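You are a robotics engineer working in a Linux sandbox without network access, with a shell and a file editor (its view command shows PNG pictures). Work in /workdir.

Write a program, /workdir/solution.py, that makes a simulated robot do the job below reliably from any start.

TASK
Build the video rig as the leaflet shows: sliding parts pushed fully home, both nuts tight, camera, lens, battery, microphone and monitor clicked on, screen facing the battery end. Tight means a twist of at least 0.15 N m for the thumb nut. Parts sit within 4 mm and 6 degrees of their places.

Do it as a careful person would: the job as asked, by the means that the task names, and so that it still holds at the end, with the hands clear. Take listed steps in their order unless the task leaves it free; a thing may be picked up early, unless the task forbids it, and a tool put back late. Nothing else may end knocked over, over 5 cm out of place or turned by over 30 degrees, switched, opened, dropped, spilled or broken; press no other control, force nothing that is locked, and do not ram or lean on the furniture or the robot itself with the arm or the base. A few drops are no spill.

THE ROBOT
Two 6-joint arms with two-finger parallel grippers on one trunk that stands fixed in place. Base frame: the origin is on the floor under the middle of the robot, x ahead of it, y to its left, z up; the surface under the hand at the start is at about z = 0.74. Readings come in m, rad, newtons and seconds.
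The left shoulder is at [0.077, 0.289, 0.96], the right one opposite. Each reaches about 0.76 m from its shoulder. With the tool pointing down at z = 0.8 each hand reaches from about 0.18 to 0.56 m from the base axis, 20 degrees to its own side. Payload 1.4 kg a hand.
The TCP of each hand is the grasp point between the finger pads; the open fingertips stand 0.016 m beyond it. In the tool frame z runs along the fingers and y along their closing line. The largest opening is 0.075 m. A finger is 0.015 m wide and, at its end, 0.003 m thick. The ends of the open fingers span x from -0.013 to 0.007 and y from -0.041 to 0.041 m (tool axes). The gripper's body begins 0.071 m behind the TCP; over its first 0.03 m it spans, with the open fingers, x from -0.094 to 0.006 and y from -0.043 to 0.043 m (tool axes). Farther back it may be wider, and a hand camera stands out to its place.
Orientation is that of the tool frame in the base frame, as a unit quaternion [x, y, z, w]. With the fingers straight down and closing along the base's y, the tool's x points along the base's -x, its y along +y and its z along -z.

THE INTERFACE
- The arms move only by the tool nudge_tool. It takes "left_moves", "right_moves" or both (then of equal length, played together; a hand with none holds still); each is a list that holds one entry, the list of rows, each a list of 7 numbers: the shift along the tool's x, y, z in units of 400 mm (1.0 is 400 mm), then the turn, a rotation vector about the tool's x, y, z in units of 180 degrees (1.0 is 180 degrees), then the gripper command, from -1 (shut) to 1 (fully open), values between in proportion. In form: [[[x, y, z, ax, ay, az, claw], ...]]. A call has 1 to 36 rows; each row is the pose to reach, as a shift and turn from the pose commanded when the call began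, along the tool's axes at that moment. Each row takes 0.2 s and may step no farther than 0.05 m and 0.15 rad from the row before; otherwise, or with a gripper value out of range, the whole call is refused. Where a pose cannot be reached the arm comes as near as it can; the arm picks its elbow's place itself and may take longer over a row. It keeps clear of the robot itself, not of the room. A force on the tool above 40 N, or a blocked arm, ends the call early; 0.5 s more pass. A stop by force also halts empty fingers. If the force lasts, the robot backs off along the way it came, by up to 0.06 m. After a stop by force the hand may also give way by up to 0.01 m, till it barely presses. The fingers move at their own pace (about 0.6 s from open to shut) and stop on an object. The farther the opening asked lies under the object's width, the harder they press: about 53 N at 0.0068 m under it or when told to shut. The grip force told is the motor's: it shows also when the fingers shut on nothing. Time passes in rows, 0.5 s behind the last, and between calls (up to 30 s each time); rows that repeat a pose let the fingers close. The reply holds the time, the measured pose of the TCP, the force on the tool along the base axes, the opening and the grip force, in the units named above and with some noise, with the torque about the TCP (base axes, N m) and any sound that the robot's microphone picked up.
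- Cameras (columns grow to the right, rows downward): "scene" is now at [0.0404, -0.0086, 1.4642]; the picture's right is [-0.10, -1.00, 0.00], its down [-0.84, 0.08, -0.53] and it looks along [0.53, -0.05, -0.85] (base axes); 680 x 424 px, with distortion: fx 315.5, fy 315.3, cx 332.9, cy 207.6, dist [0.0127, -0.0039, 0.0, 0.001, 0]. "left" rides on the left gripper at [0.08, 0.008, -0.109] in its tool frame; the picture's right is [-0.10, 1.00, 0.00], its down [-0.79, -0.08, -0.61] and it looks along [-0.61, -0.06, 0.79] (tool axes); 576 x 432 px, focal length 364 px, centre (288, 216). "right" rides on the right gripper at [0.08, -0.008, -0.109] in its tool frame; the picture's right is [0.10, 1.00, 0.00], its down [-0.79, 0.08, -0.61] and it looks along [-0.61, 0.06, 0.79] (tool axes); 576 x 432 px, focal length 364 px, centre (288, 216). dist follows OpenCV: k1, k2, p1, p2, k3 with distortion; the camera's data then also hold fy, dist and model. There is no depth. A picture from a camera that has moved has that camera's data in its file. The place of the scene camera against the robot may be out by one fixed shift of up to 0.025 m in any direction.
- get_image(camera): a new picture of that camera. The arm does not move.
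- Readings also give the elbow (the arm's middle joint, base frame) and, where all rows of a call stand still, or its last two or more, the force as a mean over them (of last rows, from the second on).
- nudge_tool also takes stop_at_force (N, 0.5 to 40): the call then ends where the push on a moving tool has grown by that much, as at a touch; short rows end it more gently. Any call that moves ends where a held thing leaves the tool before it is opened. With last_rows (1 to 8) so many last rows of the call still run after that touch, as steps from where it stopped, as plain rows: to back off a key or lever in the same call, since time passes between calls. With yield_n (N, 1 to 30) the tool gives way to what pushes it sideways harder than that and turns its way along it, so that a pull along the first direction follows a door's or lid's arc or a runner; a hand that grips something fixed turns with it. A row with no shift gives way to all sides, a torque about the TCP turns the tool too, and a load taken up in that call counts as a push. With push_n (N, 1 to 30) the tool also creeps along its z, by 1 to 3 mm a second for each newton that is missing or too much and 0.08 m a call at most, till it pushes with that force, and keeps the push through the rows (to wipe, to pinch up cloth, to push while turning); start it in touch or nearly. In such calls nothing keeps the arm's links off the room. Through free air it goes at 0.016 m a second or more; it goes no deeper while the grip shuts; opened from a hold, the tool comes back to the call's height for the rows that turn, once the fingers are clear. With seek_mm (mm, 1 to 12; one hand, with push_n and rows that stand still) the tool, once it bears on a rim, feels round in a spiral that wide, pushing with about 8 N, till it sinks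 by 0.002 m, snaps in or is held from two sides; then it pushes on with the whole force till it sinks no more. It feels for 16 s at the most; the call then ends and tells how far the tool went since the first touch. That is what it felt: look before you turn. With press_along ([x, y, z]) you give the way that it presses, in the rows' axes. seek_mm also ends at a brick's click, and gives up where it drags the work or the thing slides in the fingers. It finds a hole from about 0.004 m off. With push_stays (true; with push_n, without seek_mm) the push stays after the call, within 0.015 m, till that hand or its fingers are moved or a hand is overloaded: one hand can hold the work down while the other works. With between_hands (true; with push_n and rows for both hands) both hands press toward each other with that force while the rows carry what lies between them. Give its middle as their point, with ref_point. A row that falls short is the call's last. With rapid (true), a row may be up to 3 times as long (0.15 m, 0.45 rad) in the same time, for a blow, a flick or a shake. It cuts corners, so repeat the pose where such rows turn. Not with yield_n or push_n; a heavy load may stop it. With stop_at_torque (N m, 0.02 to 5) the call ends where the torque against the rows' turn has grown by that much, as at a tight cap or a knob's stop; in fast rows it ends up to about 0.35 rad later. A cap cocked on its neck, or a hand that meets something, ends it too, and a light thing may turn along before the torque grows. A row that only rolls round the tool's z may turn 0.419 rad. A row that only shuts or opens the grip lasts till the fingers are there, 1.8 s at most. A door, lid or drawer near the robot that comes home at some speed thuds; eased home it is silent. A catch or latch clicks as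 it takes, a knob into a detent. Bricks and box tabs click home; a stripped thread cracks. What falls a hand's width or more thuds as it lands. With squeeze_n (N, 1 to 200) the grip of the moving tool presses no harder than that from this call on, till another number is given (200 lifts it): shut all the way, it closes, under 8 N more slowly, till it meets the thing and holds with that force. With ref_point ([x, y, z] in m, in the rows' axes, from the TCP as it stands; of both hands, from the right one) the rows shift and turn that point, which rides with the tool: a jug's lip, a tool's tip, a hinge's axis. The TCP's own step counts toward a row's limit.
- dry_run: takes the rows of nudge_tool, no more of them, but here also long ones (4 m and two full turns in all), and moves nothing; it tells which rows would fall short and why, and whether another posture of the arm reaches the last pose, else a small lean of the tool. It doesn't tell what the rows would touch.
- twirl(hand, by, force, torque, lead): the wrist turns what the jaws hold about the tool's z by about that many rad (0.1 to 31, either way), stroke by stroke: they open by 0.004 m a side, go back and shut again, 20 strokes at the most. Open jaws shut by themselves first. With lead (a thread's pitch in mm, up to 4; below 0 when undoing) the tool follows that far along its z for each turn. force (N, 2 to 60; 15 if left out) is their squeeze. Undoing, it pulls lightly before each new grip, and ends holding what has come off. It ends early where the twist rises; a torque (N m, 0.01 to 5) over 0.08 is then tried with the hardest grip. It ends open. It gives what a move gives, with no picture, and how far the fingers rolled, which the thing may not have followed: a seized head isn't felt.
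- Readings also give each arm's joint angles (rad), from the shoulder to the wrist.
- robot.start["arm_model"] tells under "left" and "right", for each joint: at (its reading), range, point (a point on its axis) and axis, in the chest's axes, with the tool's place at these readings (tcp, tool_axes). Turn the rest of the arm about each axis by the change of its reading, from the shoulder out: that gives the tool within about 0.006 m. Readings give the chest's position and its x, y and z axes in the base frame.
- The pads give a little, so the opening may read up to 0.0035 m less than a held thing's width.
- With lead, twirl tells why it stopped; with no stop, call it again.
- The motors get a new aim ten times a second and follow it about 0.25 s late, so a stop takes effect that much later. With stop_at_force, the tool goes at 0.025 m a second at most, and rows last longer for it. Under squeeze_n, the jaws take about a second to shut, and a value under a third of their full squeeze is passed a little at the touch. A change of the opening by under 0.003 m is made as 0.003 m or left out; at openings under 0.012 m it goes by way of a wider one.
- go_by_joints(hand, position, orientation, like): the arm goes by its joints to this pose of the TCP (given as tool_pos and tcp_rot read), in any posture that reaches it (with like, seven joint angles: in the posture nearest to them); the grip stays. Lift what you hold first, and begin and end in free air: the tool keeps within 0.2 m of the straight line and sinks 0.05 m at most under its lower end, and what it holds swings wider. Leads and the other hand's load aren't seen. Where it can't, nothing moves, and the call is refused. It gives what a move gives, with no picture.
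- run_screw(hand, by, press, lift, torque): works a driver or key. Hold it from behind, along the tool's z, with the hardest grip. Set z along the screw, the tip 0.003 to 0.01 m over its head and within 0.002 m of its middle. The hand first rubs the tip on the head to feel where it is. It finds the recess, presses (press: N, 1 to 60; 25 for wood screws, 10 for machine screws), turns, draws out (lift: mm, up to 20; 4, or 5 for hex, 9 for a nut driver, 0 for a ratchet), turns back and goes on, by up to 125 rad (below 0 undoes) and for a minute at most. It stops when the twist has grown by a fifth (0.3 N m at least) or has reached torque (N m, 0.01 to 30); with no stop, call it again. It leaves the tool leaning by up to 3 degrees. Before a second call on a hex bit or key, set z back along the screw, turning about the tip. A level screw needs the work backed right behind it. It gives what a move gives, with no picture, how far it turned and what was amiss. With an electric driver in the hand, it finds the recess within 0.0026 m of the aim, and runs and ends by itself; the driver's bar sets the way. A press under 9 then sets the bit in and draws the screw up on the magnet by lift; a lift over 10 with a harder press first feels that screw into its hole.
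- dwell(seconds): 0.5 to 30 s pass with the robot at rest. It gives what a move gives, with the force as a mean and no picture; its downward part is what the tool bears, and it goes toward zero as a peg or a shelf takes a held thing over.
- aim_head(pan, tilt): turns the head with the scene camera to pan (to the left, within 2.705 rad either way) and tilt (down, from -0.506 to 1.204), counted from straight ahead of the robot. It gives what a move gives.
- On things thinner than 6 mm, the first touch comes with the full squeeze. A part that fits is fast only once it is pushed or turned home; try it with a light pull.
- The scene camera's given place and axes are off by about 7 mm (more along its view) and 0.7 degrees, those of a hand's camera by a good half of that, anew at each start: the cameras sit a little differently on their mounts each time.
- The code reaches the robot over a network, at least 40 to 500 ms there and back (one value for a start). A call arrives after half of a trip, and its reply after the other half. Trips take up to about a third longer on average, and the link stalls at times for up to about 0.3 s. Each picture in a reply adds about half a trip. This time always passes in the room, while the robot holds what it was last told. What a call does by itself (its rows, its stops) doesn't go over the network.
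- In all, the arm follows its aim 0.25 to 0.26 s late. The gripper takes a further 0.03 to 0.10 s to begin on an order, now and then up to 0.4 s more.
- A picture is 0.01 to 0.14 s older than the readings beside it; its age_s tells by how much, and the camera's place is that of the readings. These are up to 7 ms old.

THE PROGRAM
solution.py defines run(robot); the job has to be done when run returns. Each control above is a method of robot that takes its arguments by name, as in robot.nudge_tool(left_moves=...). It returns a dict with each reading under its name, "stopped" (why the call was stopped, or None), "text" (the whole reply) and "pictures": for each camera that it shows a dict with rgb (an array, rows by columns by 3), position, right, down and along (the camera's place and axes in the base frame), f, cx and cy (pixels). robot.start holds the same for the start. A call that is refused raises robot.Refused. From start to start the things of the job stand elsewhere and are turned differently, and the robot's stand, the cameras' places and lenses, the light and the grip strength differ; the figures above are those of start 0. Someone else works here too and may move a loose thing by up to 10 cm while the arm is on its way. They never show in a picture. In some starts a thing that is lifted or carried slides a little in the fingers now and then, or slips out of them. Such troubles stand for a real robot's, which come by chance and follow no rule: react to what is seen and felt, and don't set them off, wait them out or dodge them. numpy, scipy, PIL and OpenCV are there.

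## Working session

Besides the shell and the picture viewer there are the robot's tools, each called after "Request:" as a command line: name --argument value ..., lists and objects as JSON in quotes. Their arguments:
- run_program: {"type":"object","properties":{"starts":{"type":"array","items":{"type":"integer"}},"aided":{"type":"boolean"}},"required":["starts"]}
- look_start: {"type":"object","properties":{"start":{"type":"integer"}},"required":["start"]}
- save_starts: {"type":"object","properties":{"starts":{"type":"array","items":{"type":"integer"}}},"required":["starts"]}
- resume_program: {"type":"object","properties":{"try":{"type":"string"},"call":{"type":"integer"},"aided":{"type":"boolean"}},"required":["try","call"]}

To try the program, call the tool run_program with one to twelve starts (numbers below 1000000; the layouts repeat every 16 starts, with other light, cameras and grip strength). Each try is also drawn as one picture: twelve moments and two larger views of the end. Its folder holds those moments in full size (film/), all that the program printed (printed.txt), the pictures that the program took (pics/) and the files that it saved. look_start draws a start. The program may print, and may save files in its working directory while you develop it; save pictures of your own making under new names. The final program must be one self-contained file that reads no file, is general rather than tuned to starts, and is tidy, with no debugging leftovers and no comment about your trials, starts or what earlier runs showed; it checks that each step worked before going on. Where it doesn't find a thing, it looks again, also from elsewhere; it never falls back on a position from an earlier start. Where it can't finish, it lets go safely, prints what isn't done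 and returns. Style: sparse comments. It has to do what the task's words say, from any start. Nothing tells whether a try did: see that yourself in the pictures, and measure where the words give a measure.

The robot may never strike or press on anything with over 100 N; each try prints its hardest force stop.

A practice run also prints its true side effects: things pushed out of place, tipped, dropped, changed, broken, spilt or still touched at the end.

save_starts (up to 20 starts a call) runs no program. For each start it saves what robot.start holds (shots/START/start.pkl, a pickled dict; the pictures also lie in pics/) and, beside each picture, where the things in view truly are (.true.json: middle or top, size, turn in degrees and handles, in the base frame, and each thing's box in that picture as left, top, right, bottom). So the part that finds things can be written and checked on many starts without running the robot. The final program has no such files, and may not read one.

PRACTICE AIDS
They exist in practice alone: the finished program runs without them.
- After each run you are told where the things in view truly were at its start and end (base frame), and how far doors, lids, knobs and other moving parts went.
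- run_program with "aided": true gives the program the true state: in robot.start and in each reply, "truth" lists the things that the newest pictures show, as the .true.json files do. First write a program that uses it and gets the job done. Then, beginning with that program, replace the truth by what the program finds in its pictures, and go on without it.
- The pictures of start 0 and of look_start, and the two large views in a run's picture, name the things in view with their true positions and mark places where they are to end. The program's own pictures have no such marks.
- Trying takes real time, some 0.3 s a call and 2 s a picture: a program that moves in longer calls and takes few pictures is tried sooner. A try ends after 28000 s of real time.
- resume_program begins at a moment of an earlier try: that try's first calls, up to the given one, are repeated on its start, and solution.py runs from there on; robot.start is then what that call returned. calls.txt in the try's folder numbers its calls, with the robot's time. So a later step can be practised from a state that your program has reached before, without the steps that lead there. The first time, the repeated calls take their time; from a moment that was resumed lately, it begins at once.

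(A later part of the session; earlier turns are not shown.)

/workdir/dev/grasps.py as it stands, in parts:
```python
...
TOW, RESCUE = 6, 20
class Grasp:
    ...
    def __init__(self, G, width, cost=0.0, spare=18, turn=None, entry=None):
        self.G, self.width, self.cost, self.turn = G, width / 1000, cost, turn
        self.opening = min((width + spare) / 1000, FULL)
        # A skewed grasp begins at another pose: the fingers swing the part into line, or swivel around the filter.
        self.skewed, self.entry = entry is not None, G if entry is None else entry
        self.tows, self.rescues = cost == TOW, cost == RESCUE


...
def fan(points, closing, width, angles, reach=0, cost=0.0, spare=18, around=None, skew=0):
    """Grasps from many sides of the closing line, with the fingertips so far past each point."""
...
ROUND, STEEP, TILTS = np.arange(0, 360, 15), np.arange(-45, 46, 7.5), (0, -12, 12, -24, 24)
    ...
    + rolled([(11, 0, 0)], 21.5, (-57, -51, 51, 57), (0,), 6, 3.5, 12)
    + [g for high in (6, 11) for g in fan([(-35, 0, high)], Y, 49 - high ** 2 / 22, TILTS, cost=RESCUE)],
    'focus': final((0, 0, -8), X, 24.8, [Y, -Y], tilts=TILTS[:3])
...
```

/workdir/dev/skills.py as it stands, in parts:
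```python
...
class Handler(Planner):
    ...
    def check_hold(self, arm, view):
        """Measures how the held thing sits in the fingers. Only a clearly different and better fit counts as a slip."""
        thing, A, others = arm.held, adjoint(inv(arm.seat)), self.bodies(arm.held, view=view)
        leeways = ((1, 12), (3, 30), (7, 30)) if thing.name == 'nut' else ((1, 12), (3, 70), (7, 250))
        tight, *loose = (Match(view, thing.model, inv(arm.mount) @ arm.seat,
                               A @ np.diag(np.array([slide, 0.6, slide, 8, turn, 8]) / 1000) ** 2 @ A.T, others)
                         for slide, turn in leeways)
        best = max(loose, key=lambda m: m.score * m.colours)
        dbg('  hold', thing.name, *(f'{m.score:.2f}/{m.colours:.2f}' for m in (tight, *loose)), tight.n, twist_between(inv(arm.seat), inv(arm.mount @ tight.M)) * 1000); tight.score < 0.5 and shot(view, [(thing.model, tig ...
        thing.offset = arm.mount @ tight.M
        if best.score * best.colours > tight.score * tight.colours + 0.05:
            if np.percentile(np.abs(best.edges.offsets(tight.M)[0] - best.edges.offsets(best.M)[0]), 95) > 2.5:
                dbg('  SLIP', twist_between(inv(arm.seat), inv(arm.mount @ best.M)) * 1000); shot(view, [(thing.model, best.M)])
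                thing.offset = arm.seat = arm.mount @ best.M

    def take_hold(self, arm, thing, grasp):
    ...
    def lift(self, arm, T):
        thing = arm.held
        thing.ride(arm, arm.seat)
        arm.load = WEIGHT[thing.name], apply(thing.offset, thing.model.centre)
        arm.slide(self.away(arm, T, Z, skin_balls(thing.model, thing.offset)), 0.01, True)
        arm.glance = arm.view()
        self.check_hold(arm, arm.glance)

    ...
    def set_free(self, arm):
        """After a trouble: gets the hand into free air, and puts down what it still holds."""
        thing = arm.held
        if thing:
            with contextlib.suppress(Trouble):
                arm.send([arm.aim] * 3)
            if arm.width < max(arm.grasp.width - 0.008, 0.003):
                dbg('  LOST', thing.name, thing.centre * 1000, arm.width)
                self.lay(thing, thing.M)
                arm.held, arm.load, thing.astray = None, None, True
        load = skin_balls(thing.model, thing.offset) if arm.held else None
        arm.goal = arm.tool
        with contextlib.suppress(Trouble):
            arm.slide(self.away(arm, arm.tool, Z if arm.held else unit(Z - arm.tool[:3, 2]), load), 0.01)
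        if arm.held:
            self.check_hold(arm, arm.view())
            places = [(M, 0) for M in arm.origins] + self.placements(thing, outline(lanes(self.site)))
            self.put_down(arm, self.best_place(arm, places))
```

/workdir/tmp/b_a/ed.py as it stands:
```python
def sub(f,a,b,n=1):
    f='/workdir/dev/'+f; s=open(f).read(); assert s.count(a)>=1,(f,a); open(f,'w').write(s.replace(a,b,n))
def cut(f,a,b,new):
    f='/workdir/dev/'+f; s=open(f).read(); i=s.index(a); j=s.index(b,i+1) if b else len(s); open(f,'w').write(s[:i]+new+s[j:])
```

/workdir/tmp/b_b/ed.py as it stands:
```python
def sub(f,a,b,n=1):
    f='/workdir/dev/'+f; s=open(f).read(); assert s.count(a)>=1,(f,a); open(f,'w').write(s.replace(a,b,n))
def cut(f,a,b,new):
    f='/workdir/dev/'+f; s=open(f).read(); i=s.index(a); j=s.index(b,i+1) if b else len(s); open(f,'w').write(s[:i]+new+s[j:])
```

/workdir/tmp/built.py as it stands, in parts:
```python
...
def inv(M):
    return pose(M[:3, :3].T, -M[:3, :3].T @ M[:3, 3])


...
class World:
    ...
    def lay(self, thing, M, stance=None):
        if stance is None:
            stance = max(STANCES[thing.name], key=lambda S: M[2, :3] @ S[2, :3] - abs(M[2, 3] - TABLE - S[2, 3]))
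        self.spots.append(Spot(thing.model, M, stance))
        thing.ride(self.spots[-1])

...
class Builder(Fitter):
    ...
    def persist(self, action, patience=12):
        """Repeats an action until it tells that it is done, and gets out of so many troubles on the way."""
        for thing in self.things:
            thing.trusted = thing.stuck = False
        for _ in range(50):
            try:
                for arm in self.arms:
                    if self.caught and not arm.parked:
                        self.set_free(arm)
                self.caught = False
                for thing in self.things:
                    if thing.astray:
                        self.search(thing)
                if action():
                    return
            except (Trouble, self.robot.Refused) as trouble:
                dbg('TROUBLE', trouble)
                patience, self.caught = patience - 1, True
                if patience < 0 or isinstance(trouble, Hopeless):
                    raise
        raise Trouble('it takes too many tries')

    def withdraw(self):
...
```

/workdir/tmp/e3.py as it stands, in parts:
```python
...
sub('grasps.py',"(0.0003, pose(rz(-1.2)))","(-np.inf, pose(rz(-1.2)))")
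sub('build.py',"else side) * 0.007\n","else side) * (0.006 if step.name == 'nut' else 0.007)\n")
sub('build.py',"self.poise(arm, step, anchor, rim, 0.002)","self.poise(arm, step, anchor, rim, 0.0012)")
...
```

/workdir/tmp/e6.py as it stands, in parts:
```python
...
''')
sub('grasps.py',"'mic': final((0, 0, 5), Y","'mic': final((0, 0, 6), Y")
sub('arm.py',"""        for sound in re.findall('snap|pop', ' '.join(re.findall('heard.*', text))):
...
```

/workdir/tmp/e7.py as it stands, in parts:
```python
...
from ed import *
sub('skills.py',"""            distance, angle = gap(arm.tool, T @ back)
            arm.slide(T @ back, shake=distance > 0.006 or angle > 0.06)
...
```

Request:
run_program --starts '[88,89,84]' --aided true

```text
start 88: the program ran to its end; ended at 1228 s after 614 calls; force stops 0; side effects: none; picture: runs/054_start88/film.png
truly, at the start (base frame, m): rig base middle [0.452, 0.09, 0.769], turned 0.0 degrees; support rod middle [0.252, 0.33, 0.759], turned -173.0 degrees; support rod middle [0.302, 0.336, 0.759], turned -173.0 degrees; focus unit middle [0.421, -0.07, 0.774], turned 110.0 degrees; matte box middle [0.384, 0.302, 0.794], turned -156.0 degrees; filter frame middle [0.52, 0.449, 0.795], turned -88.0 degrees; top plate middle [0.413, -0.281, 0.749], turned -108.0 degrees; box camera middle [0.567, -0.247, 0.769], turned 165.0 degrees; camera lens middle [0.316, 0.04, 0.77], turned -167.0 degrees; rig battery middle [0.299, -0.186, 0.756], turned -150.0 degrees; thumb nut middle [0.338, 0.169, 0.748], turned 118.0 degrees; thumb nut middle [0.257, 0.155, 0.748], turned 108.0 degrees; camera microphone middle [0.557, -0.093, 0.755], turned -68.0 degrees; camera monitor middle [0.349, -0.489, 0.752],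 turned -109.0 degrees; lens rest middle [0.317, 0.044, 0.746], turned -76.0 degrees; rod rest middle [0.277, 0.333, 0.749], turned -83.0 degrees
truly, at the end (base frame, m): rig base middle [0.445, -0.055, 0.769], turned -43.0 degrees; support rod middle [0.341, 0.0, 0.771], turned -38.0 degrees; support rod middle [0.382, 0.044, 0.771], turned -38.0 degrees; focus unit middle [0.368, -0.004, 0.792], turned -43.0 degrees; matte box middle [0.384, 0.302, 0.794], turned -156.0 degrees; filter frame middle [0.52, 0.449, 0.795], turned -88.0 degrees; top plate middle [0.413, -0.281, 0.749], turned -108.0 degrees; box camera middle [0.421, -0.033, 0.831], turned -43.0 degrees; camera lens middle [0.364, 0.02, 0.827], turned 47.0 degrees; rig battery middle [0.299, -0.186, 0.756], turned -150.0 degrees; thumb nut middle [0.338, 0.169, 0.748], turned 118.0 degrees; thumb nut middle [0.305, -0.387, 0.748], turned 134.0 degrees; camera microphone middle [0.497, -0.425, 0.755], turned -112.0 degrees; camera monitor middle [0.349, -0.489, 0.752], turned -109.0 degrees; rod rest middle [0.276, 0.332, 0.749], turned -84.0 degrees; filter rest middle [0.52, 0.449, 0.755], turned -88.0 degrees
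Stopped test over

start 89: the program ran to its end; ended at 1225 s after 508 calls; force stops 0; side effects: none; picture: runs/054_start89/film.png
truly, at the start (base frame, m): rig base middle [0.409, -0.037, 0.769], turned -111.0 degrees; support rod middle [0.309, 0.387, 0.759], turned -160.0 degrees; support rod middle [0.356, 0.404, 0.759], turned -160.0 degrees; focus unit middle [0.492, 0.134, 0.774], turned 129.0 degrees; matte box middle [0.699, 0.367, 0.794], turned -152.0 degrees; filter frame middle [0.453, 0.334, 0.795], turned -80.0 degrees; top plate middle [0.501, -0.251, 0.749], turned 178.0 degrees; box camera middle [0.274, -0.262, 0.769], turned 60.0 degrees; camera lens middle [0.365, 0.131, 0.77], turned 173.0 degrees; rig battery middle [0.516, -0.419, 0.756], turned -120.0 degrees; thumb nut middle [0.358, 0.239, 0.748], turned 160.0 degrees; thumb nut middle [0.586, -0.191, 0.748], turned 83.0 degrees; camera microphone middle [0.578, -0.041, 0.755], turned -100.0 degrees; camera monitor middle [0.408, -0.374, 0.752], turned 21.0 degrees; rod rest middle [0.332, 0.395, 0.749], turned -70.0 degrees; filter rest middle [0.453, 0.334, 0.755], turned -80.0 degrees
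truly, at the end (base frame, m): rig base middle [0.364, -0.122, 0.769], turned -63.0 degrees; support rod middle [0.338, -0.008, 0.771], turned -54.0 degrees; support rod middle [0.285, -0.036, 0.771], turned -61.0 degrees; focus unit middle [0.309, -0.048, 0.792], turned -63.0 degrees; matte box middle [0.284, 0.032, 0.811], turned -63.0 degrees; filter frame middle [0.453, 0.334, 0.795], turned -80.0 degrees; top plate middle [0.501, -0.251, 0.749], turned 178.0 degrees; box camera middle [0.349, -0.093, 0.831], turned -63.0 degrees; camera lens middle [0.313, -0.024, 0.827], turned -153.0 degrees; rig battery middle [0.516, -0.419, 0.756], turned -120.0 degrees; thumb nut middle [0.358, 0.239, 0.748], turned 160.0 degrees; camera microphone middle [0.578, -0.041, 0.755], turned -100.0 degrees; camera monitor middle [0.408, -0.374, 0.752], turned 21.0 degrees; rod rest middle [0.331, 0.395, 0.749], turned -69.0 degrees; filter rest middle [0.453, 0.334, 0.755], turned -80.0 degrees
Stopped test over

start 84: the program ran to its end; ended at 1350 s after 555 calls; force stops 0; side effects: none; picture: runs/054_start84/film.png
truly, at the start (base frame, m): rig base middle [0.379, 0.08, 0.769], turned -85.0 degrees; support rod middle [0.238, 0.434, 0.759], turned 155.0 degrees; support rod middle [0.284, 0.413, 0.759], turned 155.0 degrees; focus unit middle [0.463, 0.334, 0.774], turned 43.0 degrees; matte box middle [0.241, 0.656, 0.794], turned -69.0 degrees; filter frame middle [0.507, 0.586, 0.795], turned -81.0 degrees; top plate middle [0.557, -0.323, 0.749], turned 98.0 degrees; box camera middle [0.292, -0.359, 0.769], turned -19.0 degrees; camera lens middle [0.236, 0.152, 0.77], turned 151.0 degrees; rig battery middle [0.409, -0.087, 0.756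], turned 19.0 degrees; thumb nut middle [0.271, -0.077, 0.748], turned 29.0 degrees; thumb nut middle [0.23, 0.034, 0.748], turned -156.0 degrees; camera microphone middle [0.284, -0.245, 0.755], turned 0.0 degrees; camera monitor middle [0.644, -0.128, 0.752], turned -172.0 degrees; rod rest middle [0.261, 0.424, 0.749], turned -115.0 degrees; filter rest middle [0.507, 0.586, 0.755], turned -81.0 degrees
truly, at the end (base frame, m): rig base middle [0.385, -0.019, 0.769], turned -90.0 degrees; support rod middle [0.416, 0.093, 0.771], turned -95.0 degrees; support rod middle [0.355, 0.093, 0.771], turned -71.0 degrees; focus unit middle [0.371, 0.071, 0.792], turned -90.0 degrees; matte box middle [0.241, 0.656, 0.794], turned -69.0 degrees; filter frame middle [0.507, 0.586, 0.795], turned -81.0 degrees; top plate middle [0.557, -0.323, 0.749], turned 98.0 degrees; box camera middle [0.385, 0.013, 0.831], turned -91.0 degrees; camera lens middle [0.386, 0.125, 0.764], turned 179.0 degrees; rig battery middle [0.501, 0.452, 0.756], turned 135.0 degrees; thumb nut middle [0.271, -0.077, 0.748], turned 29.0 degrees; thumb nut middle [0.23, 0.034, 0.748], turned -156.0 degrees; camera microphone middle [0.284, -0.245, 0.755], turned 0.0 degrees; camera monitor middle [0.644, -0.128, 0.752], turned -172.0 degrees; rod rest middle [0.261, 0.424, 0.749], turned -115.0 degrees; filter rest middle [0.507, 0.586, 0.755], turned -81.0 degrees
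CRASH
```

```bash
cd /workdir/runs; for s in 88 89 84; do echo "== $s"; sed -n '/INJECTED/,$p' 054_start$s/log.txt | grep "TROUBLE\|found\|DONE\|Error\|grip\|see \|^[0-9]* [a-z]* \(left\|right\)" | sed 's/ was .*\] \[/ [/; s/ cpu.*//' | cut -c1-110 | head -14; done; grep perch 054_start84/log.txt | head -3
```

```text
== 88
491 TROUBLE INJECTED DROP
500   found lens [333.9  41.5 770. ] [0. 0. 1.]
500 lens left 21.7 [491.6 160.  764.2] 10
504   see lens 0.35 1.00 [   4.9  -15.5   12.7   45.7  -91.4 -111.5] [-0.106]
506   see lens 0.52 1.00 [ 1.8  5.2 -1.9 15.7  2.2 46.4] [-0.112]
509   grip lens 0.0 43.5 [ 0.9 -0.6  0.1]
512 TROUBLE the grip on the lens failed
513 lens left 21.6 [491.6 160.  764.2] 5
516   see lens 0.50 1.00 [  2.4   0.6   3.6  13.  -70.8  -1.4] [-0.052]
518   see lens 0.52 1.00 [  1.1  -0.2  -0.9 -14.6 -14.1   5.7] [-0.066]
521   grip lens 0.0 43.5 [ 0.1 -0.5  0.4]
524 TROUBLE the grip on the lens failed
525 lens left 21.6 [491.6 160.  764.2] 9
528   see lens 0.53 1.00 [ 0.1 -0.5 -1.6 -1.6 22.4 -5.6] [-0.076]
== 89
464 TROUBLE INJECTED DROP
475   found matte [270.8  97.2 794.5] [0. 0. 1.]
475 matte left 0.0 False 0
480   see matte 0.65 1.00 [ 0.2  0.3  0.3 -5.9  2.  -0.4] [-0.111]
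483   grip matte 39.4 40.0 [0.4 0.7 1. ]
506 TROUBLE test over
== 84
395 TROUBLE INJECTED DROP
403   found lens [380.6 132.4 770. ] [0. 0. 1.]
403 TROUBLE there is no way to take the lens
411   not found lens [381.1 132.2 768.1] [ 0. -0.  1.]
447   not found lens [381.1 132.2 768.1] [ 0. -0.  1.]
447 lens left 21.7 [391.6 580.  764.2] 12
451   see lens 0.41 1.00 [ -3.1   8.8  -6.  -61.4 -12.9  62.6] [-0.097]
453   see lens 0.53 0.99 [  2.   -4.8  -5.4  53.5  -3.8 -56.3] [-0.116]
455   see lens 0.50 0.99 [ 0.6  0.3 -0.2 30.9  1.4  2.4] [-0.123]
461   grip lens 0.0 47.36363636363637 [ 0.5 -0.4 -5.5]
464 TROUBLE the grip on the lens failed
465 TROUBLE there is no way to take the lens
472   not found lens [382.9 131.9 765.4] [0. 0. 1.]
509   not found lens [382.9 131.9 765.4] [0. 0. 1.]
403   perch [412.5 113.5 696.1] [ 1. -0. 10.] -0.08 0.25 -71.4
403   perch [423.4 116.9 656. ] [ 2.4 -0.   9.7] -0.23 0.25 -116.6
403   perch [406.4 120.5 717.7] [-2.5 -0.   9.7] -0.17 0.25 -53.7
```

```bash
cd /workdir/runs; sed -n '/INJECTED/,$p' 054_start88/log.txt | grep "grip lens\|^[0-9]* lens"; cd ../dev; python - <<'E'
from ed import *
sub('grasps.py',"""    + [g for high in (6, 11) for g in fan([(-35, 0, high)], Y, 49 - high ** 2 / 22, TILTS, cost=RESCUE)],""","""    + fan([(-35, 0, 1)], Y, 48, TILTS, cost=RESCUE) + fan([(-35, 0, 6)], Y, 46, TILTS, cost=RESCUE + 1),""")
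sub('grasps.py','cost == TOW, cost == RESCUE','cost == TOW, cost >= RESCUE')
E
export OMP_NUM_THREADS=1 OPENBLAS_NUM_THREADS=1; (timeout 500 python stub.py 0 2 0.03 2>&1 | tail -3 | cut -c1-200 > /workdir/tmp/a.txt &); timeout 500 python stub.py 9 3 0.03 2>&1 | tail -3 | cut -c1-200; sleep 20; cat /workdir/tmp/a.txt; python make.py
```

```text
500 lens left 21.7 [491.6 160.  764.2] 10
509   grip lens 0.0 43.5 [ 0.9 -0.6  0.1]
513 lens left 21.6 [491.6 160.  764.2] 5
521   grip lens 0.0 43.5 [ 0.1 -0.5  0.4]
525 lens left 21.6 [491.6 160.  764.2] 9
532   grip lens 42.9 47.36363636363637 [0.8 0.5 0.3]
542 lens left 21.7 [491.6 160.  764.2] 17
550   grip lens 44.0 47.36363636363637 [ 0.9 -0.8 -0.6]
561 lens left 0.6 False 14
568   grip lens 46.7 48.4 [-0.1 -0.4  0.5]
STOPPED the left arm was stopped
9 calls 1446 done 9 unsure [] 95
STOPPED the left arm was stopped
0 calls 1273 done 9 unsure [] 114
unused ['_', 'run']
twice {'PAINT', 'CLASSES', 'AGREES'}
undefined set()
3060 lines; over 120: 1
```

```bash
cd /workdir/dev; awk 'length>120' /workdir/tmp/built.py; python - <<'E'
from ed import *
sub('build.py','''        thing = arm.held
        thing.offset, arm.seat, *arm.origins = (M @ inv(arm.grasp.turn) for M in (thing.offset, arm.seat, *arm.origins))
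''','''        thing, back = arm.held, inv(arm.grasp.turn)
        thing.offset, arm.seat, *arm.origins = (M @ back for M in (thing.offset, arm.seat, *arm.origins))
''')
sub('job.py','''                if patience < 0 or isinstance(trouble, Hopeless):
                    raise
''','''                if patience < 0 or isinstance(trouble, Hopeless):
                    raise
                print(f'Trying again: {trouble}.')
''')
sub('skills.py','''                thing.offset = arm.seat = arm.mount @ best.M
''','''                print(f'The {thing.name} has slid in the fingers.')
                thing.offset = arm.seat = arm.mount @ best.M
''')
sub('skills.py','''                self.lay(thing, thing.M)
                arm.held, arm.load, thing.astray''','''                print(f'The {thing.name} has fallen.')
                self.lay(thing, thing.M)
                arm.held, arm.load, thing.astray''')
E
grep -n "Trouble(" arm.py; python make.py; awk 'length>120' /workdir/tmp/built.py; grep -c SLIP /workdir/runs/049_*/log.txt | cut -d: -f2 | tr '\n' ' '; grep -c TROUBLE /workdir/runs/049_*/log.txt | cut -d: -f2 | tr '\n' ' '
```

```text
        rim = (X * np.sign(side[0] + 1e-9) if step.name == 'filter' else side) * (0.006 if step.name == 'nut' else 0.007)
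15:class Trouble(Exception):
127:            raise Trouble(f'the {self.side} arm {self.reply["stopped"]}')
137:                raise Trouble(f'the {self.side} arm would meet {met[2]}')
141:                raise Trouble(f'the {self.side} arm fell short')
189:            raise Trouble(f'the {self.side} arm cannot reach')
216:            raise Trouble(f'the {self.side} arm cannot reach')
unused ['_', 'run']
twice {'PAINT', 'CLASSES', 'AGREES'}
undefined set()
3063 lines; over 120: 1
        rim = (X * np.sign(side[0] + 1e-9) if step.name == 'filter' else side) * (0.006 if step.name == 'nut' else 0.007)
2 0 0 0 0 4 1 1 2 2 1 2 0 0 1 2 0 5 4 2 0 1 1 0 
```

```bash
cd /workdir/dev; python - <<'E'
from ed import *
sub('build.py',"""        rim = (X * np.sign(side[0] + 1e-9) if step.name == 'filter' else side) * (0.006 if step.name == 'nut' else 0.007)
""","""        rim = {'filter': 0.007 * X * np.sign(side[0] + 1e-9), 'nut': 0.006 * side}.get(step.name, 0.007 * side)
""")
E
python make.py; cp /workdir/tmp/built.py /workdir/solution.py; cp /workdir/solution.py /workdir/bak/solution055.py; cp -r /workdir/dev /workdir/bak/dev055; grep -n "#" /workdir/solution.py | grep -v "# ----" | cut -c1-150; grep -n "open(\|truth\|dbg\|shot(" /workdir/solution.py; cd /workdir; OMP_NUM_THREADS=1 python -c "import solution; print('ok')"
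```

```text
unused ['_', 'run']
twice {'CLASSES', 'PAINT', 'AGREES'}
undefined set()
3063 lines; over 120: 0
158:# Each paint's colour when lit from above, and the classes that its pixels may fall in.
171:# Seen from low down, the white metal mirrors the dark room.
247:# What lies on each rest to begin with, and where on it, in mm.
433:        # A channel at the top of its range is brighter than it shows.
544:        # The outline as a whole may look a little wider or narrower than it is, most of all on mirroring steel.
632:# Outline of the left hand's shut fingers in mm: x, y, z and the way each corner moves as they open.
711:# Sections of a finger in mm: z, back edge, front edge, thickness.
787:# An arm differs from its readings by six joint offsets, three shares of the droop and a shift as a whole.
833:        # Whatever the joints' errors, the fingertips read within some millimetres of their true place.
907:            # The call has ended within that row.
1043:# The ways in which each thing can lie: the usual ones, and those after a fall.
1241:# Turns about a part's middle that leave it looking much the same.
1762:# The costs of grasps that only tow a part over the table, and of those that only get it out of a bad spot.
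1772:        # A skewed grasp begins at another pose: the fingers swing the part into line, or swivel around the filter.
1876:# Grasps with which a part that is on the rig is brought the rest of its way, where not those that put it on.
1941:# The stances in which parts are put down, where not only upright.
1946:# How far these points of the table lie outside the zone that each hand reaches well.
2058:        # The robot keeps the commanded poses apart, and these lie far beyond the soft arms.
2114:                # There may be more room later, so any place will do for now.
2235:            # With so little room, the fingertips are lined up right before the thing.
2550:# Shifts of the aim across the way, and how wide the part is stirred there.
2676:        # The filter holds the matte box home while it goes in.
2714:                # A touch on the rim tells how far the picture misjudges the distance.
2931:            # What withstands that pull in its place is fast, though no click was heard.
ok
```

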